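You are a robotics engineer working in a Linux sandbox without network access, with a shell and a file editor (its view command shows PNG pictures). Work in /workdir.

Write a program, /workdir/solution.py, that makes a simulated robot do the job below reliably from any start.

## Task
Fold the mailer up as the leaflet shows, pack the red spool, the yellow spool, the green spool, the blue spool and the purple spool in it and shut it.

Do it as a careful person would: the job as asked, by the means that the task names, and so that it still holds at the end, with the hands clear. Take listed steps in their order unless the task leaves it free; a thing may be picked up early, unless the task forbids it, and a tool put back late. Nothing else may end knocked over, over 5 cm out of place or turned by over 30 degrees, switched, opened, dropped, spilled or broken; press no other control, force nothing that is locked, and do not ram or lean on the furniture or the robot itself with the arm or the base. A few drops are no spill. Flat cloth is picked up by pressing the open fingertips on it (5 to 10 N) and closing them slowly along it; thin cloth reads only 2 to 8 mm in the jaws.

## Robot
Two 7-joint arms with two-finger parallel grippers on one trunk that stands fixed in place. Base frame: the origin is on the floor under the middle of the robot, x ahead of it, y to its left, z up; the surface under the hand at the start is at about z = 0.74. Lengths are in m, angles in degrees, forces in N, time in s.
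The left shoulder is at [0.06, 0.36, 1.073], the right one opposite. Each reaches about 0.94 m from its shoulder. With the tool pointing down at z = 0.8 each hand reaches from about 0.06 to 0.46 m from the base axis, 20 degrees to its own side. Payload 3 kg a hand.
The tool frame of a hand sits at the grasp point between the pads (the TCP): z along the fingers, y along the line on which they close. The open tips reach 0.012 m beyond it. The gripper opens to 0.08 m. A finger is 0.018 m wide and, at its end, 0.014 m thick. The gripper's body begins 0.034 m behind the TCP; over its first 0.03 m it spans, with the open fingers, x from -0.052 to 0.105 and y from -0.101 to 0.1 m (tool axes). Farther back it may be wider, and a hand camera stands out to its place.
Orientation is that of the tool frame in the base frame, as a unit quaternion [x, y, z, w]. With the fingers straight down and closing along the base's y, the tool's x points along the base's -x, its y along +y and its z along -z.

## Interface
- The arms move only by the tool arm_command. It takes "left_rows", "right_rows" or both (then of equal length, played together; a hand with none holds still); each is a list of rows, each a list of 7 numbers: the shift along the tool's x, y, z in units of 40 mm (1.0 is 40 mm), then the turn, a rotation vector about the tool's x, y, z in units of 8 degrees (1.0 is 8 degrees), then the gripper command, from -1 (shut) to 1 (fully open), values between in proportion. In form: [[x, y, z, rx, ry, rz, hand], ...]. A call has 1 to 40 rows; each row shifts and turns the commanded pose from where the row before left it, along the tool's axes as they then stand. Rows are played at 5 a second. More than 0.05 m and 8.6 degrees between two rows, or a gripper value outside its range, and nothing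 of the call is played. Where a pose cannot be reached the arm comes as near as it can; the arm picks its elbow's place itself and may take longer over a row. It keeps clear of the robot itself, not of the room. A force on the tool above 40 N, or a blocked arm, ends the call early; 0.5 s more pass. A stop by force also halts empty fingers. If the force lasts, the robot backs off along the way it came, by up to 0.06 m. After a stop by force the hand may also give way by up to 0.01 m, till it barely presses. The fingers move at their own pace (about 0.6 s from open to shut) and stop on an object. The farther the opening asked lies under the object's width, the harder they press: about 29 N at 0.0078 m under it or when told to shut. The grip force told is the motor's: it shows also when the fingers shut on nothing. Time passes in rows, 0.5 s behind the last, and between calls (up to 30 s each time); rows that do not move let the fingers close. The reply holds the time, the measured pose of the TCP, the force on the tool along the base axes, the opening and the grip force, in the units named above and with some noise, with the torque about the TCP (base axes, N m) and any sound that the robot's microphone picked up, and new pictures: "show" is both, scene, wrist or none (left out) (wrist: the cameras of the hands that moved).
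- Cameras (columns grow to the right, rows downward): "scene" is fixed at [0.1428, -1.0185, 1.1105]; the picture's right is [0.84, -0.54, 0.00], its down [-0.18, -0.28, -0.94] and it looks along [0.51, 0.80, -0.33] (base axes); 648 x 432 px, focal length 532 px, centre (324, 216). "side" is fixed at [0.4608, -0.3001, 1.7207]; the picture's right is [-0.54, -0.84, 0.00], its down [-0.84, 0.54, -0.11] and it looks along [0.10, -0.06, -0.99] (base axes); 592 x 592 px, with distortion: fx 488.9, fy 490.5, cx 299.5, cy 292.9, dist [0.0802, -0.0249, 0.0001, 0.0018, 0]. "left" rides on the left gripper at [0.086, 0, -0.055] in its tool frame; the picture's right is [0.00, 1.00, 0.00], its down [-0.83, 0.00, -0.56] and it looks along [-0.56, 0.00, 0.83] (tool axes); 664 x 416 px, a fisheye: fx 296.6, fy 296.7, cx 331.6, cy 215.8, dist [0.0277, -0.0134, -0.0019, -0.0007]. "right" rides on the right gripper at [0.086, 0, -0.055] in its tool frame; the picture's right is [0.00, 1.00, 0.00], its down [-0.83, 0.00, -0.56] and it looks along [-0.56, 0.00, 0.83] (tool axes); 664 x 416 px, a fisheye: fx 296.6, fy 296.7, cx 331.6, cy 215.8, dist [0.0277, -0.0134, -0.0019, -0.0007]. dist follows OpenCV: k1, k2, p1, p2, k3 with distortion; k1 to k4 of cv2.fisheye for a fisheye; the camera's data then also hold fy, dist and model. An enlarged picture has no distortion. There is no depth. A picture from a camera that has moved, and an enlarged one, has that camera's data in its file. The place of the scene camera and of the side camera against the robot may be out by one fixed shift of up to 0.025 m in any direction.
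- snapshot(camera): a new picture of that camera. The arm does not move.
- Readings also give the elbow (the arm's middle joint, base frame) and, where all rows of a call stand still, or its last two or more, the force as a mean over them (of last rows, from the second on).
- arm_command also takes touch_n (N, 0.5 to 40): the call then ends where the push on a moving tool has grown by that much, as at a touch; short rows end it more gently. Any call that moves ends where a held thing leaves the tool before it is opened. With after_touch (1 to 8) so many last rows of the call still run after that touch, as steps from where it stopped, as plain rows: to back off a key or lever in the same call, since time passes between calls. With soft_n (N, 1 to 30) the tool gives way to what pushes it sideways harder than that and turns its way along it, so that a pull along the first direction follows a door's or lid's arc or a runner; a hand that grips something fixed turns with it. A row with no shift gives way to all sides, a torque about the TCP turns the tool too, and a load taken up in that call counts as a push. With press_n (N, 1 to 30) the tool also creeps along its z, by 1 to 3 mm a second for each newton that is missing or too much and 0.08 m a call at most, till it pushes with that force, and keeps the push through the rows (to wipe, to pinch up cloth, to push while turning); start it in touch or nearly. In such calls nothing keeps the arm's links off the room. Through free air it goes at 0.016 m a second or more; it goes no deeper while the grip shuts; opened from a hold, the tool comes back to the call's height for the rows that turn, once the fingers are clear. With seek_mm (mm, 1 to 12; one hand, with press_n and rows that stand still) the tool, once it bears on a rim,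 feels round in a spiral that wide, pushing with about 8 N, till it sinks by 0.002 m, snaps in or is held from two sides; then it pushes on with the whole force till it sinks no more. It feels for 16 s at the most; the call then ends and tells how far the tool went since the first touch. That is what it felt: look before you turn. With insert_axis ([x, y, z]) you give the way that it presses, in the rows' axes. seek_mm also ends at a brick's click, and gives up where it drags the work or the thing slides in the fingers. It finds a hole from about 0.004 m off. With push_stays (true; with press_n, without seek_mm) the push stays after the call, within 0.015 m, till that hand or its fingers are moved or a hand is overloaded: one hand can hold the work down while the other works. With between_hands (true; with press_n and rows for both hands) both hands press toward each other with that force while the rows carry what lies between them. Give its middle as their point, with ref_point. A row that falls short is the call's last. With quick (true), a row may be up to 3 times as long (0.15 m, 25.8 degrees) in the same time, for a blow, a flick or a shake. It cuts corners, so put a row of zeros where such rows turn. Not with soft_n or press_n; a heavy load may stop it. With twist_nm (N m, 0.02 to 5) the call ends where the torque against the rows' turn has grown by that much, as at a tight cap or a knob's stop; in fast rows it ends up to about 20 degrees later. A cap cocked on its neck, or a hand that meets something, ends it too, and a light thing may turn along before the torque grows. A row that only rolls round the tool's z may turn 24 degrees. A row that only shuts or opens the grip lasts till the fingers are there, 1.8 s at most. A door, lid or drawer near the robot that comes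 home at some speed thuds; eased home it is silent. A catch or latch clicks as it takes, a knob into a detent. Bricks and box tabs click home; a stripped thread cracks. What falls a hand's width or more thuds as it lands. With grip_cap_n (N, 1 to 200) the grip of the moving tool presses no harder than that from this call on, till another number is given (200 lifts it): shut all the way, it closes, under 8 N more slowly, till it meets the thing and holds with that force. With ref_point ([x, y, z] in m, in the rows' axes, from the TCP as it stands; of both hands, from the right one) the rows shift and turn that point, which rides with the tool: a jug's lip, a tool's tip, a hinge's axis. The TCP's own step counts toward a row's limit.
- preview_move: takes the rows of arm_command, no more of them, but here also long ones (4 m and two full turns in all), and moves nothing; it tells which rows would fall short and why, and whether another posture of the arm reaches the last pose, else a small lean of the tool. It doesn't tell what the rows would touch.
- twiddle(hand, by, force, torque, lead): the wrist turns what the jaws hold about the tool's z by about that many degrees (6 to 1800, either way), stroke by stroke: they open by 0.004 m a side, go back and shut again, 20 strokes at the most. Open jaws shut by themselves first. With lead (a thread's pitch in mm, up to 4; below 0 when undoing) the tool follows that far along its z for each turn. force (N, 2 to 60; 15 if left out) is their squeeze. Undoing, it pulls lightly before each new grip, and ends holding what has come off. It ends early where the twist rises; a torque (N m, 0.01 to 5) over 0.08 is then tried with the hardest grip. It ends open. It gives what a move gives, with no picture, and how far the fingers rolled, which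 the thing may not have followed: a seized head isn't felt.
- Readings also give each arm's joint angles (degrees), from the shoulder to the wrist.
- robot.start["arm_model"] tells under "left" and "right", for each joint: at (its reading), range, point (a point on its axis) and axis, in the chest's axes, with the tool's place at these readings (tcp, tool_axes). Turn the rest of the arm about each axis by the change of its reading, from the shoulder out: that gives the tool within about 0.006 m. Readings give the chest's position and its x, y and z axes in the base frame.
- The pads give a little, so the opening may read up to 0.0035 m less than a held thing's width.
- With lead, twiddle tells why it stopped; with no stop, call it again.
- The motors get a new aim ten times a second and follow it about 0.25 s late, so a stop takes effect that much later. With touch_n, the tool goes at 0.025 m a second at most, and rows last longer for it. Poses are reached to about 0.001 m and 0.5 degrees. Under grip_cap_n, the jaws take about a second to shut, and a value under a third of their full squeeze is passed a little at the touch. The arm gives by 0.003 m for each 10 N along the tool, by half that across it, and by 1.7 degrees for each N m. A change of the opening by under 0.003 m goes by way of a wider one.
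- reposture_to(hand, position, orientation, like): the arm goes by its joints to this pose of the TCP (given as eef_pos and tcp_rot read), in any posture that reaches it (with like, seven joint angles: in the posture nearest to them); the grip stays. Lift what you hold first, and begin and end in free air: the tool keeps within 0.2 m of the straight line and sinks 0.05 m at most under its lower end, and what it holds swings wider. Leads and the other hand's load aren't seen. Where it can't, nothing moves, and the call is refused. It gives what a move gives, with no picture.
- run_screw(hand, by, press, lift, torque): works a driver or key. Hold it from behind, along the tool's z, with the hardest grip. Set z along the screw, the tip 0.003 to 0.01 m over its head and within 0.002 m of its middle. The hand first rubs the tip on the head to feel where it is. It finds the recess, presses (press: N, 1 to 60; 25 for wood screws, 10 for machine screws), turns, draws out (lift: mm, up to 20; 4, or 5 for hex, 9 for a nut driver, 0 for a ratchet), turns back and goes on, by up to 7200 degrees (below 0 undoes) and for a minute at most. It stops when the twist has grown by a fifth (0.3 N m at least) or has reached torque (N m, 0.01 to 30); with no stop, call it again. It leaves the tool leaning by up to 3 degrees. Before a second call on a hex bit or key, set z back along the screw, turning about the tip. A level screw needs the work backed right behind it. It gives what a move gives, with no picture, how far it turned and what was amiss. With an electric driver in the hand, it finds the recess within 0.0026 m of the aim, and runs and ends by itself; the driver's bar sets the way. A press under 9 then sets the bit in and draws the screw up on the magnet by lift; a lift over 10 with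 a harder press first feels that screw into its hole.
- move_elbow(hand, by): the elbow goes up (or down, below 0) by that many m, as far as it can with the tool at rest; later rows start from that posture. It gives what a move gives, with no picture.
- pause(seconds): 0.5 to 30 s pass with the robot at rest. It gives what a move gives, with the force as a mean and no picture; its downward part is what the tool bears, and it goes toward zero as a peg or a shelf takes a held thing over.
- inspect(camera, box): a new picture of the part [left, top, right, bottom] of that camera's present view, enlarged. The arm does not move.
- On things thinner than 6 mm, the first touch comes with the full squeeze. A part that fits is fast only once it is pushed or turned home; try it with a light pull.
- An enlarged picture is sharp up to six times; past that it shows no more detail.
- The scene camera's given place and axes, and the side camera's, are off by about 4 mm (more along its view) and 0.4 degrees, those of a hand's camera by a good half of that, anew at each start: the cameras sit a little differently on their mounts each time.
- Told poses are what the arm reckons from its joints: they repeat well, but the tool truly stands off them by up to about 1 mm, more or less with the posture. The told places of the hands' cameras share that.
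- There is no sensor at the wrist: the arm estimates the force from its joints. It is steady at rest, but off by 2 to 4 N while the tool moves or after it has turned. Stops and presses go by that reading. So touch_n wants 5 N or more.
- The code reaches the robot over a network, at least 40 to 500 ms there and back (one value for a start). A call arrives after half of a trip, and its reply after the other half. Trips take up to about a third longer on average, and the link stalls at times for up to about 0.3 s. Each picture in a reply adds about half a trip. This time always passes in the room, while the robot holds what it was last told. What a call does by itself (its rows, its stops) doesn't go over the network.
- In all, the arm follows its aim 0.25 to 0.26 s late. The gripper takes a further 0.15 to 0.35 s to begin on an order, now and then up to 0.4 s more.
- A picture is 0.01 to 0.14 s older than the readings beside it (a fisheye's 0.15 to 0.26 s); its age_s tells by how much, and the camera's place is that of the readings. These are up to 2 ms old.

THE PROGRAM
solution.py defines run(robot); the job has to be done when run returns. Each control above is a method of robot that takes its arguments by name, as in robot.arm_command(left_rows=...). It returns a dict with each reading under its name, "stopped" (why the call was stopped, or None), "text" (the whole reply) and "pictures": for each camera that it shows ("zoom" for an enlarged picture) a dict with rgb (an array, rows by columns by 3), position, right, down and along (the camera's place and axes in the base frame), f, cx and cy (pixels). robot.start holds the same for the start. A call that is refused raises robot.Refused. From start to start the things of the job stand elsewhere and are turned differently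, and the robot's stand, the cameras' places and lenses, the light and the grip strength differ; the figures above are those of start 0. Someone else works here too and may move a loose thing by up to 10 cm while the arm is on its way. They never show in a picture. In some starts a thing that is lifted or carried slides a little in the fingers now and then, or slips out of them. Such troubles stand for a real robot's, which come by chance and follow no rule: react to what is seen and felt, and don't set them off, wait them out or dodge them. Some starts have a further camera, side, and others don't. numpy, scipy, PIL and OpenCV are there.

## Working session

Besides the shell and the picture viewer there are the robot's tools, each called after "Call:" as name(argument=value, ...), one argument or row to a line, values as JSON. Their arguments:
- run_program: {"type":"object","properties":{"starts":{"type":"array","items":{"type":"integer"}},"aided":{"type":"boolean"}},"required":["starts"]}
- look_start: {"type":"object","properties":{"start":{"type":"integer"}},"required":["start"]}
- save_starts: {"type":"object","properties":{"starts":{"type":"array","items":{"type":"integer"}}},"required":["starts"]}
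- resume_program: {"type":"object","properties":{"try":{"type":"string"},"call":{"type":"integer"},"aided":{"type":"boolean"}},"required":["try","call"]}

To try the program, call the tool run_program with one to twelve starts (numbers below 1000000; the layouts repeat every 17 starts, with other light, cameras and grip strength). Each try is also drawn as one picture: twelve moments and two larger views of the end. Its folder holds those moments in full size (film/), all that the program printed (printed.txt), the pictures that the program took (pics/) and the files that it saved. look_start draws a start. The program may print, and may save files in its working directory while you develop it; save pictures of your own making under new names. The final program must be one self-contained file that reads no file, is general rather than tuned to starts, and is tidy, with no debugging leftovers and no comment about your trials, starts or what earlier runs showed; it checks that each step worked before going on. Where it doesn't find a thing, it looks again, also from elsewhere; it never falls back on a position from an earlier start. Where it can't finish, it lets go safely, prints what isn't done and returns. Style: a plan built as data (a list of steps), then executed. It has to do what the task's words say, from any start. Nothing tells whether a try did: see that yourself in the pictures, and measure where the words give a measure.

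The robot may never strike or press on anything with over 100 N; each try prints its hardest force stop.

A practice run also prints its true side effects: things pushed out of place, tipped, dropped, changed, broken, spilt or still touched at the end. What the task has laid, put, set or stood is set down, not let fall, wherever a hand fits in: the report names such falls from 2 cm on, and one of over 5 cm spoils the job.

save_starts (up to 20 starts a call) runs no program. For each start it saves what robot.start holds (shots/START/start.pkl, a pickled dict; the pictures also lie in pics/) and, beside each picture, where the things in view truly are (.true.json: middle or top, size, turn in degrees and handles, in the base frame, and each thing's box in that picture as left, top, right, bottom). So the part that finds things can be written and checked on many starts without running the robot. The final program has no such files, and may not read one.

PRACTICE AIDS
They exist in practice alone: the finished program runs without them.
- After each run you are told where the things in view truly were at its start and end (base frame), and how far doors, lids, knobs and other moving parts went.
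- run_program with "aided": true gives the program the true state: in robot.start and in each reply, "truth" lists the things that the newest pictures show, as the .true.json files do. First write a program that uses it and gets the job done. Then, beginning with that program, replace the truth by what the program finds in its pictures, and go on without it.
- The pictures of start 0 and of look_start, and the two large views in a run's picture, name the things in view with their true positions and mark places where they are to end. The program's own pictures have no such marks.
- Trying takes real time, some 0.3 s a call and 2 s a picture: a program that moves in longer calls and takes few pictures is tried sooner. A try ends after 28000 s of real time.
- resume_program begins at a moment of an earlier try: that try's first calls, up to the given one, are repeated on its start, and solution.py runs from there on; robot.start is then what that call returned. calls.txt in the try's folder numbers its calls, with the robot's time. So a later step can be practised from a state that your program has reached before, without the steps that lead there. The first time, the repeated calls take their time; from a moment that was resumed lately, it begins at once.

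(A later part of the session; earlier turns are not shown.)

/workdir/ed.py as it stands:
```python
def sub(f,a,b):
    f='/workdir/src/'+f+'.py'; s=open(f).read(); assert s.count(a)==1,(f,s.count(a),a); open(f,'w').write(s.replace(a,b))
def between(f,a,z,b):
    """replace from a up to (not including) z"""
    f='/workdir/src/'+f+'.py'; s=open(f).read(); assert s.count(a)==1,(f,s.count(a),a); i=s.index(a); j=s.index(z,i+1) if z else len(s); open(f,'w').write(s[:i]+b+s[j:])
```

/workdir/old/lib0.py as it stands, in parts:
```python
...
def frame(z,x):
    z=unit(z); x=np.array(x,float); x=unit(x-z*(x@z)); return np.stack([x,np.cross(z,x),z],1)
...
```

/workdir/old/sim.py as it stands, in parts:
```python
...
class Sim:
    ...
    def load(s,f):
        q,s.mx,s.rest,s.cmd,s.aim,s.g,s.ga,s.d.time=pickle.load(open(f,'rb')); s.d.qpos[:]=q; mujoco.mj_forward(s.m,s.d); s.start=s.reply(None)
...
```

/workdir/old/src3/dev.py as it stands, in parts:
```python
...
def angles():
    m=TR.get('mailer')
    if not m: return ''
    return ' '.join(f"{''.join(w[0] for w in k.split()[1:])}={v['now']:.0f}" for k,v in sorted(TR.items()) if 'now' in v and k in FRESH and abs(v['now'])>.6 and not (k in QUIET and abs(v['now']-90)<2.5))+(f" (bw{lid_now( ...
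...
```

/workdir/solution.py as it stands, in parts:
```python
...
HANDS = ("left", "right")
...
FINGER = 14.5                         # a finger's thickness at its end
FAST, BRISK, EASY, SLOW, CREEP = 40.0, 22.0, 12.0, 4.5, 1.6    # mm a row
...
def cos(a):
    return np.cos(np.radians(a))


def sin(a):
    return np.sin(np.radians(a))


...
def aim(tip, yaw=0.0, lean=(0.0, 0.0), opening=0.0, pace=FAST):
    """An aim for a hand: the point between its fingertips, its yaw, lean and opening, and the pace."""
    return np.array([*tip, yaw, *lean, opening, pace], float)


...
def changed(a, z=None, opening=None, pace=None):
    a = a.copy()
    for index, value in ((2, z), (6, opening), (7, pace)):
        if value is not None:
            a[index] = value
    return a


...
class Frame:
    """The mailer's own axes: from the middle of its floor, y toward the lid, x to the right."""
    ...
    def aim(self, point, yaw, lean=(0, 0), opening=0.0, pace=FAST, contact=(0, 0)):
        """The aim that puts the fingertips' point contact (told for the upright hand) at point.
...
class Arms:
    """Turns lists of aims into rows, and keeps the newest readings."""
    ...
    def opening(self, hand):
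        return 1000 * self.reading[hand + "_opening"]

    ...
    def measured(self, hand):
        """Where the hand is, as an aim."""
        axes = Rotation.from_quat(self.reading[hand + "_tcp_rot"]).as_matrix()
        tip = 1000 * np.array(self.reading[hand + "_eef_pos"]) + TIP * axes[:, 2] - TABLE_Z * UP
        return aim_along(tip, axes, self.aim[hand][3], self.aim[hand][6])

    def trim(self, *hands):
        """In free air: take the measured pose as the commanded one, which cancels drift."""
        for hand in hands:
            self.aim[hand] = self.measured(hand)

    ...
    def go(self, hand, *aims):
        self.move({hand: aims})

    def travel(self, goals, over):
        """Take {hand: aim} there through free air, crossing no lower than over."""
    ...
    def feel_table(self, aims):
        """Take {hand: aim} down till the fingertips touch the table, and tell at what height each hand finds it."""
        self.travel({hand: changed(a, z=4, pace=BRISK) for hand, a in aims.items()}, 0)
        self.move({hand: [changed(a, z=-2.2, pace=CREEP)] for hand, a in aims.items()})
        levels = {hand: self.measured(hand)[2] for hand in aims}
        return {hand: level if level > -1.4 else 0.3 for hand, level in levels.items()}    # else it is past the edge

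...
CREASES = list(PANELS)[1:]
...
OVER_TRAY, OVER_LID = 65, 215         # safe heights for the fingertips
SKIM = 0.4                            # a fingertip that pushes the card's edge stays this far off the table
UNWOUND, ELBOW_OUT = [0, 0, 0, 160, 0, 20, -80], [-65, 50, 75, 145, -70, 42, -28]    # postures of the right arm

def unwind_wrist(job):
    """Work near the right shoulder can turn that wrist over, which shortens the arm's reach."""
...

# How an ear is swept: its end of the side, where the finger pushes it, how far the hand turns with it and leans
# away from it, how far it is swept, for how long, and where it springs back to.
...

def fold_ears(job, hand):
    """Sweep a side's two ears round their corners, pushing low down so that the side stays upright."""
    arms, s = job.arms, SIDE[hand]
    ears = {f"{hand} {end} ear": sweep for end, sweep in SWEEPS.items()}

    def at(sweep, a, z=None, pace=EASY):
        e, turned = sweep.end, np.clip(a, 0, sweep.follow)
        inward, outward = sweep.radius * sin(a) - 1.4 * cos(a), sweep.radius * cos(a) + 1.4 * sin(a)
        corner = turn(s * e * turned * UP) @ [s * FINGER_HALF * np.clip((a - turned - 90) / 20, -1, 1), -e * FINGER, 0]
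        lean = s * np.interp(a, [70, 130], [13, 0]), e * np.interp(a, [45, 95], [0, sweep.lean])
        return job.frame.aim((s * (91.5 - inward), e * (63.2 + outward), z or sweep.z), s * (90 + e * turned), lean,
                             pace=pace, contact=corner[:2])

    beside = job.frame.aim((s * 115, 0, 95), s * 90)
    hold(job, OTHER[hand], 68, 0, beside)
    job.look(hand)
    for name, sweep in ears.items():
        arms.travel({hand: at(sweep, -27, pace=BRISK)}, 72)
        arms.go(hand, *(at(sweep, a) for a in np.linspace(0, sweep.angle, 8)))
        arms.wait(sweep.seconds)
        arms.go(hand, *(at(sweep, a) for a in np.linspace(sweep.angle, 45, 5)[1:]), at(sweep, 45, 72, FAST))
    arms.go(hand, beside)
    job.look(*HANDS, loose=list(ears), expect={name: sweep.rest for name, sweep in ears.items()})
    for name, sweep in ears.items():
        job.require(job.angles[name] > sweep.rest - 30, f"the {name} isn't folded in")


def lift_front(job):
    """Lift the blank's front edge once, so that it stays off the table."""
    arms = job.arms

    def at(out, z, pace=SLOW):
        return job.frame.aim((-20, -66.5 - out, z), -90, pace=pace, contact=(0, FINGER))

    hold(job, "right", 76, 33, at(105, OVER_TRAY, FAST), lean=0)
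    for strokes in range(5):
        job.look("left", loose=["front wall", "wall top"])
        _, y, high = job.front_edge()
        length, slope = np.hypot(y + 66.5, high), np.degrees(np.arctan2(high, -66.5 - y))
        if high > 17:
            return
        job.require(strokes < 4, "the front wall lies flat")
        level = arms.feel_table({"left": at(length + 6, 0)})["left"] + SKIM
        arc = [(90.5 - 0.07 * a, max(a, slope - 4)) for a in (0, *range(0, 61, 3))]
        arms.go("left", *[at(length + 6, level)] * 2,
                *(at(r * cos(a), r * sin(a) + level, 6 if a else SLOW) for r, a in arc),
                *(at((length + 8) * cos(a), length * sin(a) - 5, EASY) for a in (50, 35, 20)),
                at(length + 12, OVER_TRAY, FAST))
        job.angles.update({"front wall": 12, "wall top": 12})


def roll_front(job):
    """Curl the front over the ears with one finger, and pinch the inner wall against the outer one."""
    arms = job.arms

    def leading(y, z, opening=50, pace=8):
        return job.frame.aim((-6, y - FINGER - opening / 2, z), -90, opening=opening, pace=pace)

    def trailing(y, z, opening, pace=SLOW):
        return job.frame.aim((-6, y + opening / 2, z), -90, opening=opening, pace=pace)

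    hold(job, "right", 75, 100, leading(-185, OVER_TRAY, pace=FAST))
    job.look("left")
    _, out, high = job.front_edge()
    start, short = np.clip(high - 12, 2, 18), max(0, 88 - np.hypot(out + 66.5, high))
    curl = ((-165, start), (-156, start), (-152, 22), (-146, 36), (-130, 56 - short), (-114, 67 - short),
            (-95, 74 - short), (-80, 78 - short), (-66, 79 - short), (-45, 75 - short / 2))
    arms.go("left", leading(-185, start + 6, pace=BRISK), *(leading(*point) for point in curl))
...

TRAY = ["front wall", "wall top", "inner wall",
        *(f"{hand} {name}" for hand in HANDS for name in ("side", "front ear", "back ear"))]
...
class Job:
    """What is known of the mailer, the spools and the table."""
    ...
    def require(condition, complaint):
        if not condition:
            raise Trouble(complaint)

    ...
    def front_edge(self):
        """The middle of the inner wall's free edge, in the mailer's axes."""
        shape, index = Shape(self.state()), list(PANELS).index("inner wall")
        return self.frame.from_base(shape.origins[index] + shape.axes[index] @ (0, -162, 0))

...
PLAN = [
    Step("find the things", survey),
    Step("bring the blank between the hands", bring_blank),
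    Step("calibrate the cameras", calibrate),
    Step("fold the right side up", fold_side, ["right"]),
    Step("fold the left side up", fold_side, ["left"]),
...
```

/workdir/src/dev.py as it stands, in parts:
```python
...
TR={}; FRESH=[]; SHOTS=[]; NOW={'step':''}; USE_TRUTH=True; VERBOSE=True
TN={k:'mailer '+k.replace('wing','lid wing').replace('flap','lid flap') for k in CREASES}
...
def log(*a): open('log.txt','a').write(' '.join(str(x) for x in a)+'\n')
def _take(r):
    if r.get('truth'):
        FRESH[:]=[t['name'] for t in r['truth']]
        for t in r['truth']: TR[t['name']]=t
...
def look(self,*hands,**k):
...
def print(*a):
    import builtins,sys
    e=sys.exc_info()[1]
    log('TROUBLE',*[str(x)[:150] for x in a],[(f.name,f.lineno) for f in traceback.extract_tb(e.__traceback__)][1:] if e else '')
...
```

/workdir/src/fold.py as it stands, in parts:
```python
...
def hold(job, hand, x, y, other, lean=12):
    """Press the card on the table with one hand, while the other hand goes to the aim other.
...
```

View /workdir/runs/050_start29/film.png

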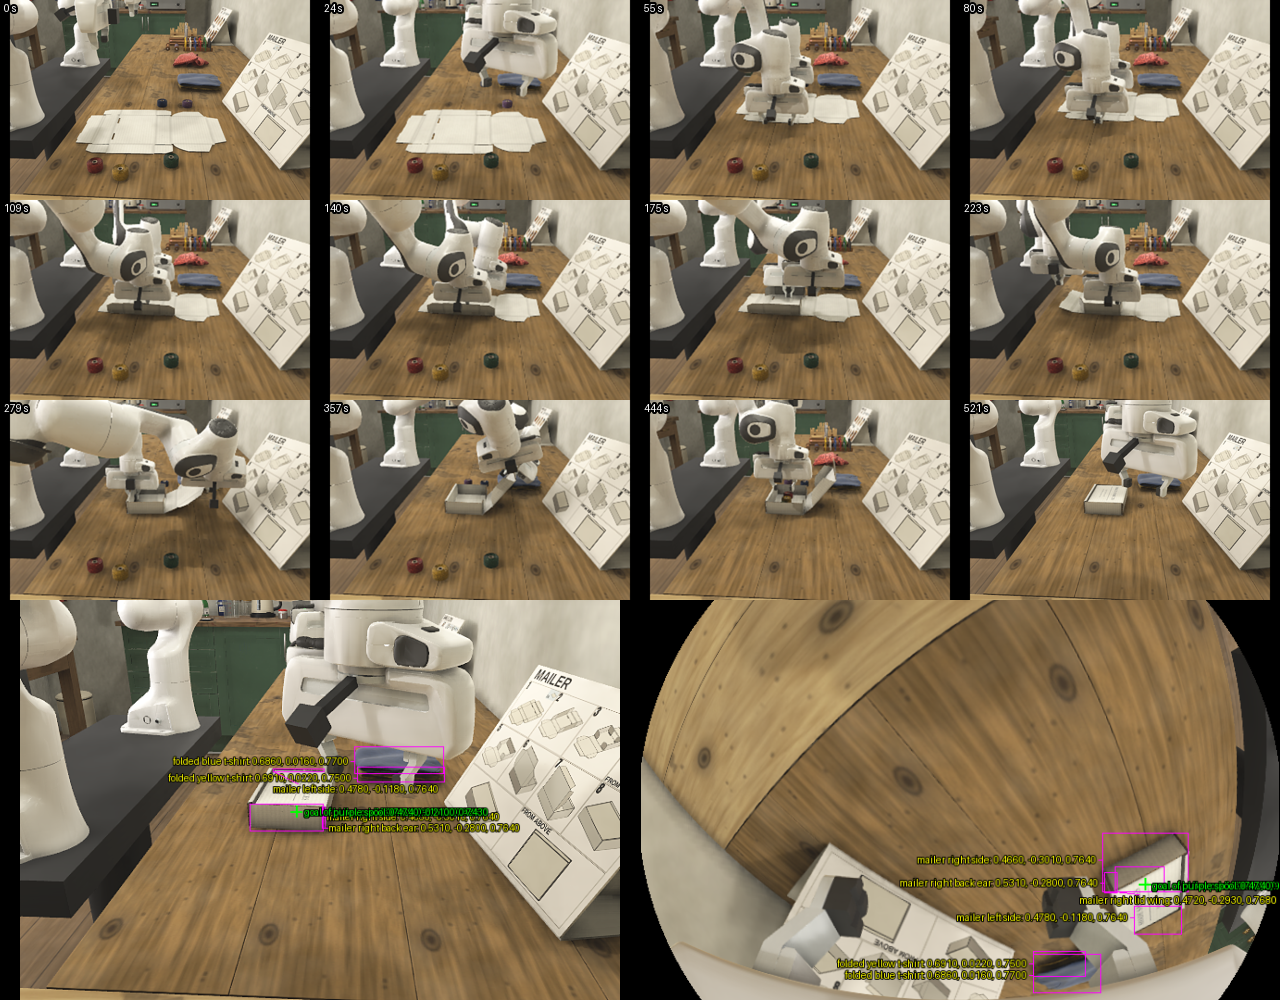

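```bash
cd /workdir
for s in 20 28 29 31; do echo == $s; ./lg 050_start$s | grep -E "STOP|TEXT" | cut -c1-210; done; ./lg 050_start20 | sed -n '/## fold the right ears/,/look161/p' | cut -c1-150 | grep -v "o70\|o80" | head -60
```

```text
== 20
 TEXT right hand out of reach, approached as far as the arm can: row 11 (row 11: the arm would meet the other arm; short by 0.004 m and 2.0 degrees)
 STOP stopped in row 12 (left hand): the arm was blocked (hand on something outside); the commanded pose is now the measured one
== 28
 STOP stopped in row 15 (left hand): the force on the tool passed its limit at 41 N (the readings are from after the stop); the commande
 TEXT heard: click, click
 TEXT right hand out of reach, approached as far as the arm can: row 13 (row 13: the arm would meet the other arm; short by 0.003 m and 0.0 degrees)
== 29
 STOP stopped in row 16 (left hand): the force on the tool passed its limit at 44 N (the readings are from after the stop); the commande
 TEXT right hand out of reach, approached as far as the arm can: row 16 (row 16: the arm would meet the other arm; short by 0.006 m and 0.0 degrees)
== 31
 STOP stopped in row 5 (right hand): the force on the tool passed its limit at 40 N (the readings are from after the stop); the commande
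 TEXT right hand out of reach, approached as far as the arm can: row 12 (row 12: the arm would meet the other arm; short by 0.009 m and 3.0 degrees)
 STOP stopped in row 16 (left hand): the force on the tool passed its limit at 51 N (the readings are from after the stop); the commande
 TEXT heard: click, click
## fold the right ears in 96 175
 .97 177s 436,-151,6 ls80 lfe61 rs79 t0 | [-60 0 107] F[-1 -2 -3] o0 j13 | [149 0 106] F[1 0 3] o0 j-64
 look99 l r 0.91 err [0.4 0.2 0.3] 436,-151,6 ls79 lfe61 rs83
 .100 179s 436,-151,6 ls80 lfe61 rs79 t0 | [-59 0 8] F[-1 -3 -1] o0 j14 | [115 0 95] F[0 -0 3] o0 j-65
 .101 181s 437,-151,6 ls80 lfe60 rs79 t0 | [-58 -0 5] F[-4 -4 14] o0 j13 | [115 -1 95] F[1 0 3] o0 j-65
 look102 r 0.97 err [-0.3 0.7 0.1] 437,-150,6 ls80 lfe63 rs75
 .103 184s 437,-151,6 ls80 lfe60 rs79 t0 | [-58 -0 5] F[-5 -3 14] o0 j13 | [120 114 17] F[1 0 3] o0 j-66
 .104 188s 437,-151,6 ls80 lfe60 rs77 rbe161 t0 | [-58 0 5] F[-4 -3 14] o0 j13 | [71 37 15] F[0 -0 5] o0 j-62
 .105 190s 437,-151,6 ls80 lfe60 rs77 rbe161 t0 | [-58 0 5] F[-3 -3 14] o0 j13 | [70 37 15] F[-0 -0 4] o0 j-62
 .106 193s 437,-151,6 ls80 lfe60 rs77 t0 | [-58 0 5] F[-3 -3 13] o0 j13 | [71 109 70] F[1 -0 3] o0 j-62
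 .107 198s 437,-151,6 ls80 lfe60 rs77 t0 | [-58 0 5] F[-5 -4 14] o0 j13 | [116 -106 12] F[1 -0 3] o0 j86
 TEXT right hand out of reach, approached as far as the arm can: row 11 (row 11: the arm would meet the other arm; short by 0.004 m and 2.0 degrees)
 .108 201s 437,-151,6 ls80 lfe60 rs86 t0 | [-58 0 5] F[-5 -4 14] o0 j13 | [54 -86 14] F[1 -1 1] o0 j98
TROUBLE Couldn't fold the right ears in: a pose is out of reach [('fold_ears', 638), ('go', 184), ('move', 161), ('play', 179)]
 .109 205s 437,-151,6 ls80 lfe60 rs73 rfe47 t0 | [-58 0 5] F[-5 -4 14] o0 j13 | [69 -91 92] F[-0 -0 2] o0 j131
 .110 207s 437,-150,6 ls80 lfe60 rs73 rfe47 t0 | [-75 -1 75] F[-1 -1 -3] o0 j13 | [69 -90 92] F[-0 1 2] o0 j131
 look120 l r 0.87 err [0.2 -0.5 0.1] 437,-151,6 ls84 lbe94 lfe61 rs76
 .121 229s 437,-150,6 ls80 lfe60 rs73 rfe47 t0 | [-59 0 107] F[-2 -1 -2] o0 j6 | [150 0 105] F[-0 -2 3] o0 j31
 look123 l r 0.80 err [0.3 -0 0.2] 437,-150,6 ls78 lfe60 rs76 rbe94 rfe50
 .124 231s 437,-150,6 ls80 lfe60 rs73 rfe47 t0 | [-59 1 9] F[-3 -1 -1] o0 j3 | [115 -0 94] F[0 -1 4] o0 j34
 .125 233s 437,-150,6 ls80 lfe60 rs73 rfe47 t0 | [-59 0 5] F[-4 -5 15] o0 j3 | [115 -1 95] F[-0 -1 4] o0 j34
 look126 r 0.93 err [0.2 -0.1 0.1] 437,-150,6 ls79 lfe62 rs72 rfe47
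 .127 235s 437,-151,6 ls80 lfe60 rs73 t0 | [-60 0 5] F[-5 -5 15] o0 j3 | [120 115 17] F[0 -1 4] o0 j66
 .128 241s 437,-151,6 ls80 lfe60 rs69 rbe158 rfe47 t0 | [-60 1 5] F[-5 -4 14] o0 j3 | [69 37 15] F[-1 -1 3] o0 j1
 .129 243s 437,-151,6 ls80 lfe60 rs69 rbe158 rfe47 t0 | [-60 1 5] F[-4 -5 14] o0 j3 | [69 37 15] F[-0 -1 4] o0 j1
 .130 246s 437,-151,6 ls80 lfe60 rs69 t0 | [-60 1 5] F[-5 -4 14] o0 j3 | [70 109 69] F[1 -0 4] o0 j16
 .131 249s 437,-151,6 ls80 lfe60 rs69 rfe47 t0 | [-59 1 5] F[-5 -4 14] o0 j3 | [116 -106 11] F[0 -1 4] o0 j79
 STOP stopped in row 12 (left hand): the arm was blocked (hand on something outside); the commanded pose is now the measured one
 .132 254s 447,-147,8 ls80 lfe60 rs76 rfe67 t0 | [-57 -7 5] F[-3 -0 -1] o0 j3 | [52 -99 13] F[0 1 1] o0 j39
 .133 256s 447,-147,8 ls80 lfe60 rs76 t0 | [-57 -8 5] F[-5 -3 16] o0 j3 | [54 -84 13] F[1 -1 2] o0 j30
 .134 257s 447,-147,8 ls80 lfe60 rs76 t0 | [-56 -8 5] F[-4 -3 16] o0 j3 | [53 -84 13] F[-0 -1 2] o0 j30
 .135 259s 447,-148,8 ls80 lfe60 rs75 rfe49 t0 | [-57 -8 5] F[-6 -2 15] o0 j3 | [63 -117 73] F[-0 -1 2] o0 j17
 .136 261s 447,-148,8 ls80 lfe60 rs75 rfe49 t0 | [-57 -7 5] F[-6 -5 16] o0 j3 | [116 -14 95] F[1 0 4] o0 j-19
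 look138 l r 0.86 err [0.4 1.5 0 ] 447,-146,8 ls81 lfe61 rs71 rfe57
## lift the front wall 138 261
 .139 263s 447,-147,8 ls80 lfe60 rs75 rfe49 t0 | [-149 -1 105] F[-2 -1 -3] o0 j-3 | [69 32 107] F[0 -1 4] o0 j-16
 .140 265s 447,-147,8 ls80 lfe60 rs75 rfe49 t0 | [-148 -1 105] F[-1 -1 -3] o0 j-3 | [69 33 107] F[1 0 3] o0 j-62
 look142 l r 0.93 err [0 0 0.2] 447,-147,8 ls82 lfe63 rs74 rfe49
 .143 268s 447,-147,8 lfe60 rs75 rfe49 t0 | [-19 -187 64] F[-2 -0 -2] o0 j-9 | [67 33 7] F[0 0 4] o0 j-78
 .144 270s 447,-149,8 lfe60 rs79 rfe49 t0 | [-22 -187 64] F[-2 -2 -2] o0 j-9 | [64 34 3] F[1 -4 24] o0 j-79
 look145 l 0.95 err [1.1 0.5 0.1] 448,-148,8 wt2 ls80 lfe60 rs81 rfe50
 .146 272s 447,-149,8 lfe60 rs79 rfe49 t0 | [-20 -182 4] F[-2 -1 -2] o0 j-11 | [64 34 3] F[1 -4 24] o0 j-79
 .147 273s 447,-149,8 lfe60 rs79 rfe49 t0 | [-19 -182 0] F[-3 -2 2] o0 j-11 | [64 34 3] F[2 -3 23] o0 j-79
 .148 281s 449,-149,8 wt3 lfe60 rs80 rfe49 t0 | [-21 -190 65] F[-1 -1 -3] o0 j-9 | [63 33 3] F[1 -2 22] o0 j-79
 look149 l 0.97 err [0.6 1.7 -0.3] 450,-147,8 fw-4 wt8 ls79 lfe60 rs83 rfe50
 .150 283s 449,-149,8 wt3 lfe60 rs80 rfe49 t0 | [-21 -182 4] F[-2 -1 -2] o0 j-12 | [63 33 3] F[1 -2 23] o0 j-79
 .151 285s 449,-149,8 wt3 lfe60 rs80 rfe49 t0 | [-19 -182 0] F[-7 1 6] o0 j-12 | [63 33 3] F[1 -2 23] o0 j-79
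 .152 293s 449,-148,7 wt8 lfe60 rs80 rfe49 t0 | [-15 -189 65] F[-1 -2 -3] o0 j-9 | [63 34 3] F[0 -1 22] o0 j-79
 look153 l 0.96 err [1.3 0.8 0.3] 450,-147,7 fw-2 wt12 ls80 lfe60 rs82 rfe49
 .154 294s 449,-148,7 wt8 lfe60 rs80 rfe49 t0 | [-19 -182 4] F[-1 -1 -3] o0 j-12 | [63 34 3] F[-0 -1 23] o0 j-79
 .155 296s 449,-148,7 wt8 lfe60 rs80 rfe49 t0 | [-19 -183 0] F[-2 -4 4] o0 j-12 | [63 34 3] F[-0 -0 23] o0 j-79
 .156 304s 449,-148,7 wt10 lfe60 rs80 rfe49 t0 | [-20 -189 64] F[-2 -1 -3] o0 j-10 | [63 34 3] F[-0 -0 23] o0 j-79
 look157 l 0.92 err [1.2 0.3 0.3] 450,-148,7 fw-2 wt13 ls79 lfe60 rs82 rfe49
 .158 306s 449,-148,7 wt10 lfe60 rs80 rfe49 t0 | [-20 -182 3] F[-2 -2 -2] o0 j-12 | [63 34 3] F[-0 -0 23] o0 j-79
 .159 307s 449,-148,7 wt10 lfe60 rs80 rfe49 t0 | [-20 -182 0] F[-3 -1 2] o0 j-12 | [63 34 3] F[0 -0 24] o0 j-79
 .160 315s 449,-148,7 wt10 lfe60 rs80 rfe49 t0 | [-20 -189 65] F[-1 -0 -2] o0 j-10 | [63 34 3] F[1 1 22] o0 j-79
 look161 l 0.92 err [2.1 0.4 0.3] 451,-148,7 fw-2 wt13 ls79 lfe60 rs82 rfe49
```

```bash
cd /workdir && for s in 28 29 31; do echo == $s; ./lg 050_start$s | sed -n '/## lift the front/,/## raise/p' | cut -c1-135 | grep -v "^ look" | awk 'NR>4' ; done; grep -h -i "rs=1[34]\|ls=1[34]" runs/01[0-9]_start9/log.txt | cut -c1-170 | head
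```

```text
== 28
 .119 209s 479,-179,0 lfe58 rs80 rfe59 t0 | [-19 -187 65] F[-5 -3 1] o0 j-14 | [66 32 3] F[5 -6 21] o0 j-77
 .121 211s 479,-179,0 lfe58 rs80 rfe59 t0 | [-20 -182 4] F[-6 -4 3] o0 j-17 | [66 32 3] F[4 -5 21] o0 j-77
 .122 212s 479,-179,0 lfe58 rs80 rfe59 t0 | [-20 -183 -2] F[-5 -4 2] o0 j-18 | [66 32 3] F[5 -5 21] o0 j-77
 .123 220s 480,-179,-1 fw3 wt10 lfe58 rs80 rfe59 t0 | [-17 -190 65] F[-5 -4 -1] o0 j-15 | [65 33 3] F[2 -1 19] o0 j-77
 .125 222s 480,-179,-1 fw3 wt10 lfe58 rs80 rfe59 t0 | [-20 -183 4] F[-6 -4 1] o0 j-19 | [65 33 3] F[2 -1 20] o0 j-77
 .126 223s 480,-179,-1 fw3 wt10 lfe58 rs80 rfe59 t0 | [-20 -182 -2] F[-5 -4 1] o0 j-19 | [65 33 3] F[2 -1 20] o0 j-77
 .127 231s 481,-179,-1 fw4 wt16 lfe58 rs80 rfe59 t0 | [-21 -189 64] F[-4 -2 1] o0 j-15 | [65 32 3] F[1 -1 20] o0 j-78
## roll the inner wall over 128 231
 .129 234s 481,-179,-1 ls77 lfe58 rs80 rfe59 t0 | [-150 1 105] F[-4 -5 0] o0 j-10 | [66 100 107] F[-1 -2 1] o0 j-57
 .132 236s 481,-179,-1 fw4 wt16 rs80 t0 | [-6 -224 65] F[-5 -4 2] o50 j-16 | [66 100 9] F[-0 -2 0] o0 j-68
 .133 238s 481,-179,-1 fw4 wt16 rs80 t0 | [-6 -225 66] F[-5 -4 2] o50 j-16 | [66 101 4] F[3 -6 18] o0 j-69
 .135 245s 482,-178,-1 fw68 wt72 iw7 bw4 lfe87 rfe85 t5 | [-5 -86 75] F[-5 -7 2] o50 j-14 | [66 100 4] F[2 -4 17] o0 j-69
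 STOP stopped in row 15 (left hand): the force on the tool passed its limit at 41 N (the readings are from after the stop); the command
 .138 249s 488,-178,-2 wt74 iw14 lfe99 rs86 rfe97 t0 | [-4 -59 52] F[-5 -5 5] o34 j-16 | [65 97 5] F[0 -1 3] o0 j-69
 .139 252s 488,-178,-1 wt98 iw58 t0 | [-6 -57 9] F[-5 1 7] o32 j-16 | [67 96 4] F[-0 1 22] o0 j-69
 .140 254s 484,-179,0 wt72 iw108 t0 | [-7 -63 11] F[-3 8 9] o9 j-16 | [66 96 4] F[-3 -5 21] o0 j-69
 .141 256s 484,-179,0 wt75 iw104 t0 | [-8 -68 65] F[-4 -3 -0] o30 j-14 | [66 96 4] F[-2 -5 21] o0 j-69
## seat the tabs 141 256
 .142 257s 484,-179,0 wt76 iw103 t0 | [-2 -67 64] F[-4 -3 1] o0 j-14 | [66 96 4] F[-2 -5 21] o0 j-69
 TEXT heard: click, click
 .144 259s 484,-179,0 wt85 iw94 t0 | [1 -60 49] F[-11 -6 23] o0 j-15 | [66 96 4] F[-2 -4 20] o0 j-69
 .145 260s 484,-179,0 wt86 iw94 t0 | [-0 -62 65] F[-4 -4 2] o0 j-15 | [66 96 4] F[-2 -5 20] o0 j-69
## raise the back wall and the lid 145 260
== 29
 .105 200s 467,-211,-3 lfe60 rs80 rfe59 t0 | [-20 -185 64] F[2 -0 -1] o0 j-16 | [67 33 3] F[4 -5 25] o0 j-79
 .107 202s 467,-211,-3 lfe60 rs80 rfe59 t0 | [-20 -183 4] F[1 -0 -1] o0 j-19 | [67 33 3] F[4 -4 24] o0 j-79
 .108 204s 467,-211,-3 lfe60 rs80 rfe59 t0 | [-20 -183 0] F[1 -1 3] o0 j-19 | [67 33 3] F[4 -4 24] o0 j-79
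 .109 212s 469,-211,-3 fw3 wt2 lfe60 rs80 rfe59 t0 | [-20 -190 66] F[2 0 -2] o0 j-17 | [67 32 3] F[2 -0 23] o0 j-79
 .111 214s 469,-211,-3 fw3 wt2 lfe60 rs80 rfe59 t0 | [-19 -182 4] F[2 1 1] o0 j-20 | [67 32 3] F[3 -1 23] o0 j-79
 .112 215s 469,-211,-3 fw3 wt2 lfe60 rs80 rfe59 t0 | [-20 -183 0] F[1 -3 6] o0 j-20 | [67 32 3] F[3 -1 23] o0 j-79
 .113 223s 470,-210,-4 fw4 wt12 lfe60 rs80 rfe59 t0 | [-16 -190 66] F[1 -1 -1] o0 j-16 | [67 33 3] F[3 0 23] o0 j-79
 .115 225s 470,-210,-4 fw4 wt12 lfe60 rs80 rfe59 t0 | [-21 -182 5] F[2 -0 -2] o0 j-20 | [67 33 3] F[3 1 23] o0 j-79
 .116 227s 470,-210,-4 fw4 wt12 lfe60 rs80 rfe59 t0 | [-20 -183 0] F[-2 0 5] o0 j-20 | [67 33 3] F[3 1 23] o0 j-79
 .117 235s 470,-210,-4 fw5 wt13 lfe60 rs80 rfe59 t0 | [-20 -188 64] F[1 1 -2] o0 j-17 | [67 33 3] F[2 1 22] o0 j-79
## roll the inner wall over 118 235
 .119 238s 469,-210,-4 ls79 lfe60 rs80 rfe59 t0 | [-150 1 104] F[2 -1 -1] o0 j-12 | [66 101 107] F[-0 0 0] o0 j-58
 .122 241s 469,-210,-4 fw5 wt13 rs80 t0 | [-5 -223 65] F[1 -1 1] o50 j-17 | [66 101 10] F[-1 0 1] o0 j-69
 .123 243s 469,-210,-4 fw5 wt13 rs80 t0 | [-5 -223 65] F[3 -1 0] o50 j-17 | [66 101 5] F[2 -2 22] o0 j-70
 .125 250s 470,-210,-4 fw68 wt72 iw7 bw5 lfe86 rfe84 t5 | [-6 -86 76] F[3 -4 1] o49 j-16 | [66 100 5] F[1 -2 23] o0 j-70
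 STOP stopped in row 16 (left hand): the force on the tool passed its limit at 44 N (the readings are from after the stop); the command
 .128 254s 476,-211,-4 wt70 iw15 lfe103 rs84 rfe101 t0 | [-4 -60 53] F[3 0 4] o35 j-18 | [66 96 5] F[1 1 4] o0 j-70
 .129 258s 475,-211,-4 wt98 iw58 t0 | [-8 -57 5] F[1 2 1] o31 j-18 | [66 97 5] F[4 3 24] o0 j-70
 .130 260s 473,-211,-3 wt71 iw109 t0 | [-9 -65 5] F[5 10 1] o9 j-18 | [66 96 5] F[2 -1 24] o0 j-70
 .131 262s 473,-211,-3 wt70 iw108 t0 | [-8 -67 63] F[1 -2 -1] o30 j-16 | [66 96 5] F[2 -1 23] o0 j-70
## seat the tabs 131 262
 .132 263s 473,-211,-3 wt70 iw108 t0 | [-3 -66 62] F[1 0 -2] o0 j-16 | [66 96 5] F[2 -1 23] o0 j-70
 .134 265s 473,-211,-3 wt70 iw108 t0 | [1 -62 50] F[-8 -6 23] o0 j-17 | [66 96 5] F[2 1 22] o0 j-70
 .135 266s 473,-211,-3 wt70 iw108 t0 | [0 -63 64] F[1 -0 0] o0 j-17 | [66 96 5] F[2 0 23] o0 j-70
## raise the back wall and the lid 135 266
== 31
 .136 285s 480,-242,-7 lfe61 rs79 rbe95 rfe58 t0 | [-21 -187 66] F[1 -1 -6] o0 j-24 | [62 34 4] F[2 -1 22] o0 j-79
 .138 288s 480,-242,-7 lfe61 rs80 rbe95 rfe58 t0 | [-20 -183 4] F[2 0 -4] o0 j-28 | [62 34 4] F[2 -1 22] o0 j-79
 .139 289s 480,-242,-7 lfe61 rs80 rbe95 rfe58 t0 | [-20 -184 1] F[-2 -4 2] o0 j-28 | [62 34 4] F[2 -0 22] o0 j-79
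 .140 297s 481,-242,-7 fw3 wt4 lfe61 rs80 rbe95 rfe59 t0 | [-19 -190 65] F[2 -2 -6] o0 j-25 | [62 33 4] F[2 3 22] o0 j-79
 .142 299s 481,-242,-7 fw3 wt4 lfe61 rs80 rbe95 rfe59 t0 | [-20 -183 4] F[2 -1 -5] o0 j-28 | [62 33 4] F[2 3 23] o0 j-79
 .143 301s 481,-242,-7 fw3 wt4 lfe61 rs80 rbe95 rfe59 t0 | [-20 -182 1] F[1 0 1] o0 j-28 | [62 33 4] F[2 3 23] o0 j-79
 .144 309s 481,-242,-7 fw4 wt13 lfe61 rs80 rbe94 rfe59 t0 | [-20 -188 65] F[2 -1 -5] o0 j-24 | [62 34 4] F[2 4 22] o0 j-79
## roll the inner wall over 145 309
 .146 312s 481,-242,-8 ls80 lfe61 rs80 rbe94 rfe59 t0 | [-150 -2 105] F[1 -2 -4] o0 j-20 | [63 101 107] F[2 4 -2] o0 j-57
 .149 316s 481,-242,-8 fw4 wt13 rs80 rbe94 t0 | [-1 -226 66] F[-0 -0 -6] o50 j-25 | [66 100 8] F[2 3 -2] o0 j-70
 .150 318s 481,-242,-8 fw4 wt13 rs80 rbe94 t0 | [-1 -225 66] F[1 -0 -6] o50 j-25 | [66 100 5] F[4 -2 19] o0 j-70
 .152 325s 481,-242,-8 fw70 wt71 iw7 bw4 rs77 rbe94 rfe86 t4 | [-7 -85 75] F[2 -4 -5] o49 j-23 | [66 101 5] F[3 0 18] o0 j-70
 STOP stopped in row 16 (left hand): the force on the tool passed its limit at 51 N (the readings are from after the stop); the command
 .155 330s 489,-244,-8 fw87 wt74 iw17 lfe94 rs86 rbe94 rfe94 t0 | [-6 -59 51] F[1 -2 -2] o34 j-25 | [67 95 6] F[3 3 2] o0 j-70
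 .156 333s 488,-244,-8 wt97 iw61 rbe94 t0 | [-7 -59 8] F[1 2 -1] o32 j-25 | [66 96 5] F[8 5 23] o0 j-70
 .157 336s 484,-243,-7 wt73 iw107 rbe94 t0 | [-7 -63 10] F[5 10 0] o9 j-25 | [67 96 5] F[5 -1 23] o0 j-70
 .158 338s 484,-243,-7 wt76 iw103 rbe94 t0 | [-8 -68 64] F[2 -1 -6] o30 j-23 | [67 96 5] F[5 1 21] o0 j-70
## seat the tabs 158 338
 .159 340s 484,-243,-7 wt76 iw102 rbe94 t0 | [-2 -67 65] F[1 -1 -5] o0 j-23 | [67 96 5] F[5 -0 23] o0 j-70
 TEXT heard: click, click
 .161 342s 484,-243,-7 wt85 iw94 rbe94 t0 | [0 -60 49] F[-7 -4 15] o0 j-24 | [67 96 5] F[5 1 22] o0 j-70
 .162 344s 484,-243,-7 wt86 iw93 rbe94 t0 | [0 -62 64] F[2 0 -4] o0 j-23 | [67 97 5] F[5 0 23] o0 j-70
## raise the back wall and the lid 162 344
68.6 over: lbe=-3 lfe=-3 ls=136 |473,-203,1 y-90 t0 l@[-74.7   0.5  26.9] d[-0.9  0.5  2.8] F[-5. -3.  8.] o0 r@[41.5  0.4  4.3] d[1.1 0.8 7.5] F[ 6. -3. 16.] o0
79.3 held: lbe=-6 lfe=-6 ls=137 |474,-203,1 y-90 t0 l@[-74.3   0.7  26.5] d[-0.5  0.7  2.4] F[-4. -2.  6.] o0
47.7 over: rbe=-5 rfe=-5 rs=138 |472,-200,1 y-90 t0 l@[-42.1   1.1   4.8] d[-0.3  1.7  8. ] F[-6. -4. 22.] o0 r@[75.6  0.1 26.2] d[1.8 0.1 2.1] F[8. 1. 0.] o0
51.4 held: rbe=-9 rfe=-9 rs=139 |472,-200,1 y-90 t0 r@[75.1  0.2 25.8] d[1.4 0.2 1.7] F[ 8.  1. -2.] o0
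69.9 over: lbe=-3 lfe=-3 ls=136 rs=79 |473,-201,1 y-90 t0 l@[-74.3   0.1  26.3] d[-0.6  0.1  2.2] F[-5. -2.  7.] o0 r@[43.6  1.4  4.5] d[1.2 1.6 7.7] F[ 6. -2. 13.] o0
78.7 held: lbe=-6 lfe=-6 ls=137 rs=79 |473,-201,1 y-90 t0 l@[-73.9   0.2  25.9] d[-0.1  0.2  1.8] F[-5. -1.  6.] o0
```

```bash
cd /workdir && cat x1.py | head -30; grep "##" runs/050_start28/log.txt | tr '\n' ';'; sed -n '75,80p;270,273p' runs/050_start28/calls.txt; for s in 28 29; do ./lg 050_start$s | sed -n '/## fold the right ears/,/## lift/p' | grep -v look | cut -c1-135 | tail -8; done
```

```text
def run(robot): run_steps(robot)
## find the things 0 0;## bring the blank between the hands 6 6;## calibrate the cameras 43 76;## fold the right side up 52 86;## fold the left side up 65 112;## fold the left ears in 79 140;## fold the right ears in 96 168;## lift the front wall 113 200;## roll the inner wall over 128 231;## seat the tabs 141 256;## raise the back wall and the lid 145 260;## fold the wings and the flap in 158 289;## pack the red spool 176 358;## pack the yellow spool 199 401;## pack the green spool 224 443;## pack the blue spool 232 458;## pack the purple spool 240 474;## shut the lid 248 487;## take the hands away 267 524;75 128.8 s arm_command
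76 132.8 s arm_command
77 137.4 s pause
78 139.8 s arm_command
79 139.9 s snapshot
80 141.6 s arm_command
270 529.9 s arm_command
271 532.1 s arm_command
 .105 182s 479,-180,0 ls79 lfe58 rs76 rbe159 t0 | [-60 -0 5] F[-10 -7 19] o0 j-7 | [69 35 15] F[-1 -1 2] o0 j-61
 .106 185s 479,-180,0 ls79 lfe58 rs76 t0 | [-60 -0 5] F[-10 -5 19] o0 j-7 | [71 108 71] F[-1 -3 0] o0 j-61
 .107 190s 479,-180,0 ls79 lfe58 rs76 t0 | [-60 0 5] F[-9 -7 18] o0 j-7 | [115 -107 11] F[1 -1 0] o0 j82
 .108 195s 479,-180,0 ls79 lfe58 rs87 rfe111 t0 | [-59 0 5] F[-7 -6 16] o0 j-7 | [52 -74 14] F[-0 -1 -0] o0 j37
 .109 196s 479,-180,0 ls79 lfe58 rs86 rfe112 t0 | [-59 0 5] F[-10 -6 17] o0 j-7 | [53 -73 14] F[-0 -1 0] o0 j37
 .110 198s 479,-180,0 ls79 lfe58 rs80 rfe59 t0 | [-59 0 5] F[-8 -4 15] o0 j-7 | [64 -105 73] F[-0 -0 -0] o0 j48
 .111 200s 479,-180,0 ls79 lfe58 rs80 rfe59 t0 | [-59 0 5] F[-10 -5 17] o0 j-7 | [114 0 96] F[-2 -2 -0] o0 j-19
## lift the front wall 113 200
 .91 172s 467,-211,-3 ls80 lfe60 rs76 rbe159 t0 | [-59 1 5] F[-1 -4 13] o0 j-10 | [70 36 15] F[-1 3 -0] o0 j-61
 .92 175s 468,-211,-3 ls80 lfe60 rs76 t0 | [-59 0 5] F[0 -2 12] o0 j-10 | [71 108 70] F[-2 2 0] o0 j-61
 .93 180s 468,-211,-3 ls80 lfe60 rs76 t0 | [-59 0 5] F[-0 -3 14] o0 j-10 | [117 -107 12] F[-1 1 2] o0 j85
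 .94 185s 468,-211,-3 ls80 lfe60 rs86 rfe113 t0 | [-58 1 5] F[-1 -1 14] o0 j-10 | [54 -73 14] F[1 -1 1] o0 j38
 .95 187s 468,-211,-3 ls80 lfe60 rs86 rfe112 t0 | [-58 1 5] F[0 -1 14] o0 j-10 | [54 -73 14] F[0 -1 1] o0 j38
 .96 189s 468,-212,-3 ls80 lfe60 rs80 rfe59 t0 | [-59 1 5] F[2 -2 12] o0 j-10 | [65 -106 73] F[-0 3 -2] o0 j25
 .97 191s 468,-212,-3 ls80 lfe60 rs80 rfe59 t0 | [-59 1 5] F[-0 -3 12] o0 j-10 | [114 -0 96] F[-2 1 1] o0 j-18
## lift the front wall 99 191
```

```bash
cd /workdir && cat > tmp/e.py <<'EOF'
from ed import *
between('fold','# How an ear is swept','def fold_ears','''# How an ear is swept: its end of the side, where the finger pushes it, how far the hand turns with it, how it leans
# toward the lid at first and at last, how far the ear is swept, for how long, and where it springs back to.
Sweep = namedtuple("Sweep", "end radius z follow leans angle seconds rest")
SWEEPS = {"back": Sweep(1, 43, 18, 0, (0, 12), 165, 2, 90), "front": Sweep(-1, 33, 14, 50, (9, 5), 113, 1, 70)}


''')
sub('fold','e * np.interp(a, [45, 95], [0, sweep.lean])','np.interp(a, [45, 95], sweep.leans)')
between('fold','def lift_front','TRAY = [','''def lift_front(job):
    """Lift the blank's front edge with a fingertip, so that it stays off the table."""
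    arms = job.arms

    def at(out, z, pace=SLOW):
        return job.frame.aim((FRONT_X, -66.5 - out, z), -90, pace=pace, contact=(0, FINGER))

    hold(job, "right", 76, 30, at(115, OVER_TRAY, FAST), lean=4)
    for strokes in range(5):
        job.look("left", loose=["front wall", "wall top"])
        length, slope = job.front_edge()
        if slope > 11:
            return
        job.require(strokes < 4, "the front wall lies flat")
        level = arms.feel_table({"left": at(length + 6, 0)})["left"] + SKIM
        arc = [(90.5 - 0.05 * a, max(a, slope - 4)) for a in (0, *range(0, 61, 3))]
        arms.go("left", *[at(length + 6, level)] * 2,
                *(at(r * cos(a), r * sin(a) + level, 6 if a else SLOW) for r, a in arc),
                *(at((length + 8) * cos(a), length * sin(a) - 5, EASY) for a in (50, 35, 20)), at(115, OVER_TRAY, FAST))
        job.angles.update({"front wall": 20, "wall top": 8})


def roll_front(job):
    """Curl the front over the ears with one finger, and pinch the inner wall against the outer one."""
    arms = job.arms

    def leading(y, z, opening=50, pace=8):
        return job.frame.aim((FRONT_X, y - FINGER - opening / 2, z), -90, opening=opening, pace=pace)

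    def trailing(y, z, opening, pace=SLOW):
        return job.frame.aim((FRONT_X, y + opening / 2, z), -90, opening=opening, pace=pace)

    length, slope = job.front_edge()
    up = [(-66.5 - length * cos(a), max(length * sin(a) - 11, 2)) for a in np.linspace(slope, 90, 9)]
    arms.travel({"left": leading(up[0][0] - 15, up[0][1], pace=BRISK)}, OVER_TRAY)
    arms.go("left", *(leading(*point) for point in (*up, (-45, 77))))
    job.look(*HANDS, expect={"front wall": 86, "wall top": 36, "inner wall": 12,
                             "left front ear": 90, "right front ear": 90})
    down = (-73, 49, 38), (-72, 40, 38), (-68.5, 28, 38), (-68, 21, 31), (-68, 7, 31)
    arms.go("left", leading(-30, 65, pace=SLOW), leading(-24, 54, pace=SLOW), *(trailing(*point) for point in down))
    for _ in range(3):
        arms.go("left", *[trailing(-69, 7, 24)] * 3, *[trailing(-64, 7, 0)] * 4)
        if arms.opening("left") < 11.5:
            break
    job.require(7 < arms.opening("left") < 11.5, "the inner wall isn't rolled in")


def seat_front(job):
    """Press on the rolled wall till its tabs are home in the floor's slots."""
    arms = job.arms

    def at(z, pace=SLOW, opening=0):
        return job.frame.aim((FRONT_X, -63, z), -90, opening=opening, pace=pace)

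    arms.go("left", *[at(8, opening=30)] * 3, at(OVER_TRAY, BRISK, 30))
    arms.travel({"left": at(OVER_TRAY, FAST)}, OVER_TRAY)
    job.look("left", expect={name: 90 for name in TRAY})
    arms.go("left", at(54, EASY), at(38))
    height = arms.measured("left")[2]
    arms.go("left", at(OVER_TRAY, EASY))
    job.require(45 < height < 49.8, "the front wall isn't seated")


''')
sub('fold','UNWOUND, ELBOW_OUT =','FRONT_X = -20                         # where along the front the left hand works, clear of the right one\nUNWOUND, ELBOW_OUT =')
EOF
PYTHONPATH=. python3 tmp/e.py
cat >> src/dev.py <<'EOF'

_play=Arms.play; CHUNK={}
def play(self,tracks,patience):
    n=CHUNK.get(NOW['step'],40)
    for i in range(0,len(next(iter(tracks.values())))-1,n): _play(self,{h:t[i:i+n+1] for h,t in tracks.items()},patience)
Arms.play=play
def revive(robot,saved):
    _take(robot.start); name,CALLS[0],d,aims=pickle.loads(saved); job=Job.__new__(Job); job.arms=Arms(robot); job.arms.aim=aims
    for k,v in d.items(): setattr(job,k,Frame(*v) if k in('frame','spot') else v)
    for k in CREASES: TR.setdefault(TN[k],{'now':job.angles[k]})
    job.arms.trim(*HANDS); job.arms.travel({h:changed(job.arms.aim[h],z=max(job.arms.aim[h][2],30)) for h in HANDS},0)
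    return job,[s.name for s in PLAN].index(name)+1
EOF
cat > rs <<'EOF'
#!/usr/bin/env python3
# ./rs RUN 'step done prefix' nsteps ['extra code']  -> builds a resuming solution.py
import sys,pickle,glob,os,zlib
f=open(sorted(glob.glob(f'runs/{sys.argv[1]}*'))[-1]+'/jobs.pkl','rb')
while True:
    r=pickle.load(f)
    if r[0].startswith(sys.argv[2]): break
open('tmp/x.py','w').write(f'''
import zlib
SAVED=zlib.decompress({zlib.compress(pickle.dumps(r))!r})
def after(job): pass
{sys.argv[4] if len(sys.argv)>4 else ''}
def run(robot):
    try:
        job,i=revive(robot,SAVED); NOW['job']=job
        for s in PLAN[i:i+{sys.argv[3]}]:
            NOW['step']=s.name; log('##',s.name,CALLS[0]); unwind_wrist(job); s.act(job,*s.arguments)
            pickle.dump((s.name,CALLS[0],{{k:(v.pose if isinstance(v,Frame) else v) for k,v in vars(job).items() if k!='arms'}},job.arms.aim),open('jobs.pkl','ab'))
        after(job)
    except Exception: log(traceback.format_exc()[-700:])
''')
os.system('./mk tmp/x.py'); print('resume at call',r[1])
EOF
chmod +x rs; ./rs 050_start28 'fold the left side' 4 "CHUNK.update({'lift the front wall':6,'roll the inner wall over':3})"
```

```text
resume at call 79
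```

Call:
resume_program(
  try="050_start28",
  call=79,
  aided=true,
)

```text
start 28: the program ran to its end; ended at 208 s after 43 calls; force stops 0; side effects: sample box is still touched; picture: runs/051_start28/film.png
truly, at the start (base frame, m): mailer middle [0.593, -0.32, 0.742], turned -68.0 degrees; red spool middle [0.451, -0.486, 0.751], turned 153.0 degrees; mailer inside top [0.595, -0.319, 0.743], turned -68.0 degrees; yellow spool middle [0.518, -0.505, 0.751], turned 12.0 degrees; green spool middle [0.643, -0.509, 0.751], turned -2.0 degrees; blue spool middle [0.473, -0.162, 0.751], turned -63.0 degrees; purple spool middle [0.595, -0.114, 0.751], turned 56.0 degrees; mailer left back ear middle [0.634, -0.181, 0.742], turned to 0.0 degrees (shut 90.0, open 0.0); mailer left side middle [0.551, -0.213, 0.742], turned to -0.0 degrees (shut 90.0, open 0.0); mailer left lid wing middle [0.719, -0.159, 0.742], turned to 0.0 degrees (shut 90.0, open 0.0); mailer left front ear middle [0.466, -0.247, 0.742], turned to -0.0 degrees (shut 90.0, open 0.0); dobby lag middle [0.335, -0.72, 0.747], turned -180.0 degrees; mailer back wall middle [0.676, -0.287, 0.742], turned to -0.0 degrees (shut 90.0, open 0.0); mailer lid middle [0.754, -0.256, 0.742], turned to 0.1 degrees (shut 90.0, open 0.0); mailer right front ear middle [0.55, -0.459, 0.742], turned to -0.0 degrees (shut 90.0, open 0.0); mailer inner wall middle [0.462, -0.371, 0.742], turned to 0.0 degrees (shut 90.0, open 0.0)
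truly, at the end (base frame, m): mailer middle [0.485, -0.179, 0.741], turned -88.0 degrees; red spool middle [0.451, -0.486, 0.751], turned 153.0 degrees; mailer inside top [0.487, -0.179, 0.743], turned -88.0 degrees; yellow spool middle [0.72, -0.508, 0.751], turned 12.0 degrees; green spool middle [0.788, -0.471, 0.751], turned -3.0 degrees; blue spool middle [0.423, 0.034, 0.751], turned -63.0 degrees; purple spool middle [0.595, 0.029, 0.751], turned 57.0 degrees; mailer right back ear middle [0.551, -0.247, 0.768], turned to 89.2 degrees (shut 90.0, open 0.0); mailer right side middle [0.489, -0.274, 0.764], turned to 79.9 degrees (shut 90.0, open 0.0); mailer back wall middle [0.574, -0.175, 0.741], turned to 0.2 degrees (shut 90.0, open 0.0); mailer inner wall middle [0.345, -0.184, 0.742], turned to -0.0 degrees (shut 90.0, open 0.0); mailer right front ear middle [0.41, -0.253, 0.768], turned to 60.1 degrees (shut 90.0, open 0.0); mailer wall top middle [0.37, -0.183, 0.742], turned to -0.0 degrees (shut 90.0, open 0.0); mailer front wall middle [0.396, -0.182, 0.742], turned to 0.0 degrees (shut 90.0, open 0.0); mailer left front ear middle [0.409, -0.112, 0.769], turned to 69.5 degrees (shut 90.0, open 0.0); mailer left back ear middle [0.546, -0.106, 0.768], turned to 89.3 degrees (shut 90.0, open 0.0)
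truly, parts that move: mailer left back ear turns from 90 (shut) to 0 (open) degrees: 0 at the start, -6 to 160.6 on the way, 89.3 at the end; mailer left side turns from 90 (shut) to 0 (open) degrees: -0 at the start, -0.2 to 137.3 on the way, 79.3 at the end; mailer left lid wing turns from 90 (shut) to 0 (open) degrees: 0 at the start, 0 to 0 on the way, 0 at the end; mailer left front ear turns from 90 (shut) to 0 (open) degrees: -0 at the start, -6 to 130.1 on the way, 69.5 at the end; mailer back wall turns from 90 (shut) to 0 (open) degrees: -0 at the start, -0.1 to 0.2 on the way, 0.2 at the end; mailer lid turns from 90 (shut) to 0 (open) degrees: 0.1 at the start, -0.1 to 0.1 on the way, -0.1 at the end; mailer right front ear turns from 90 (shut) to 0 (open) degrees: -0 at the start, -8.3 to 113.4 on the way, 60.1 at the end; mailer inner wall turns from 90 (shut) to 0 (open) degrees: 0 at the start, 0 to 0 on the way, -0 at the end
```

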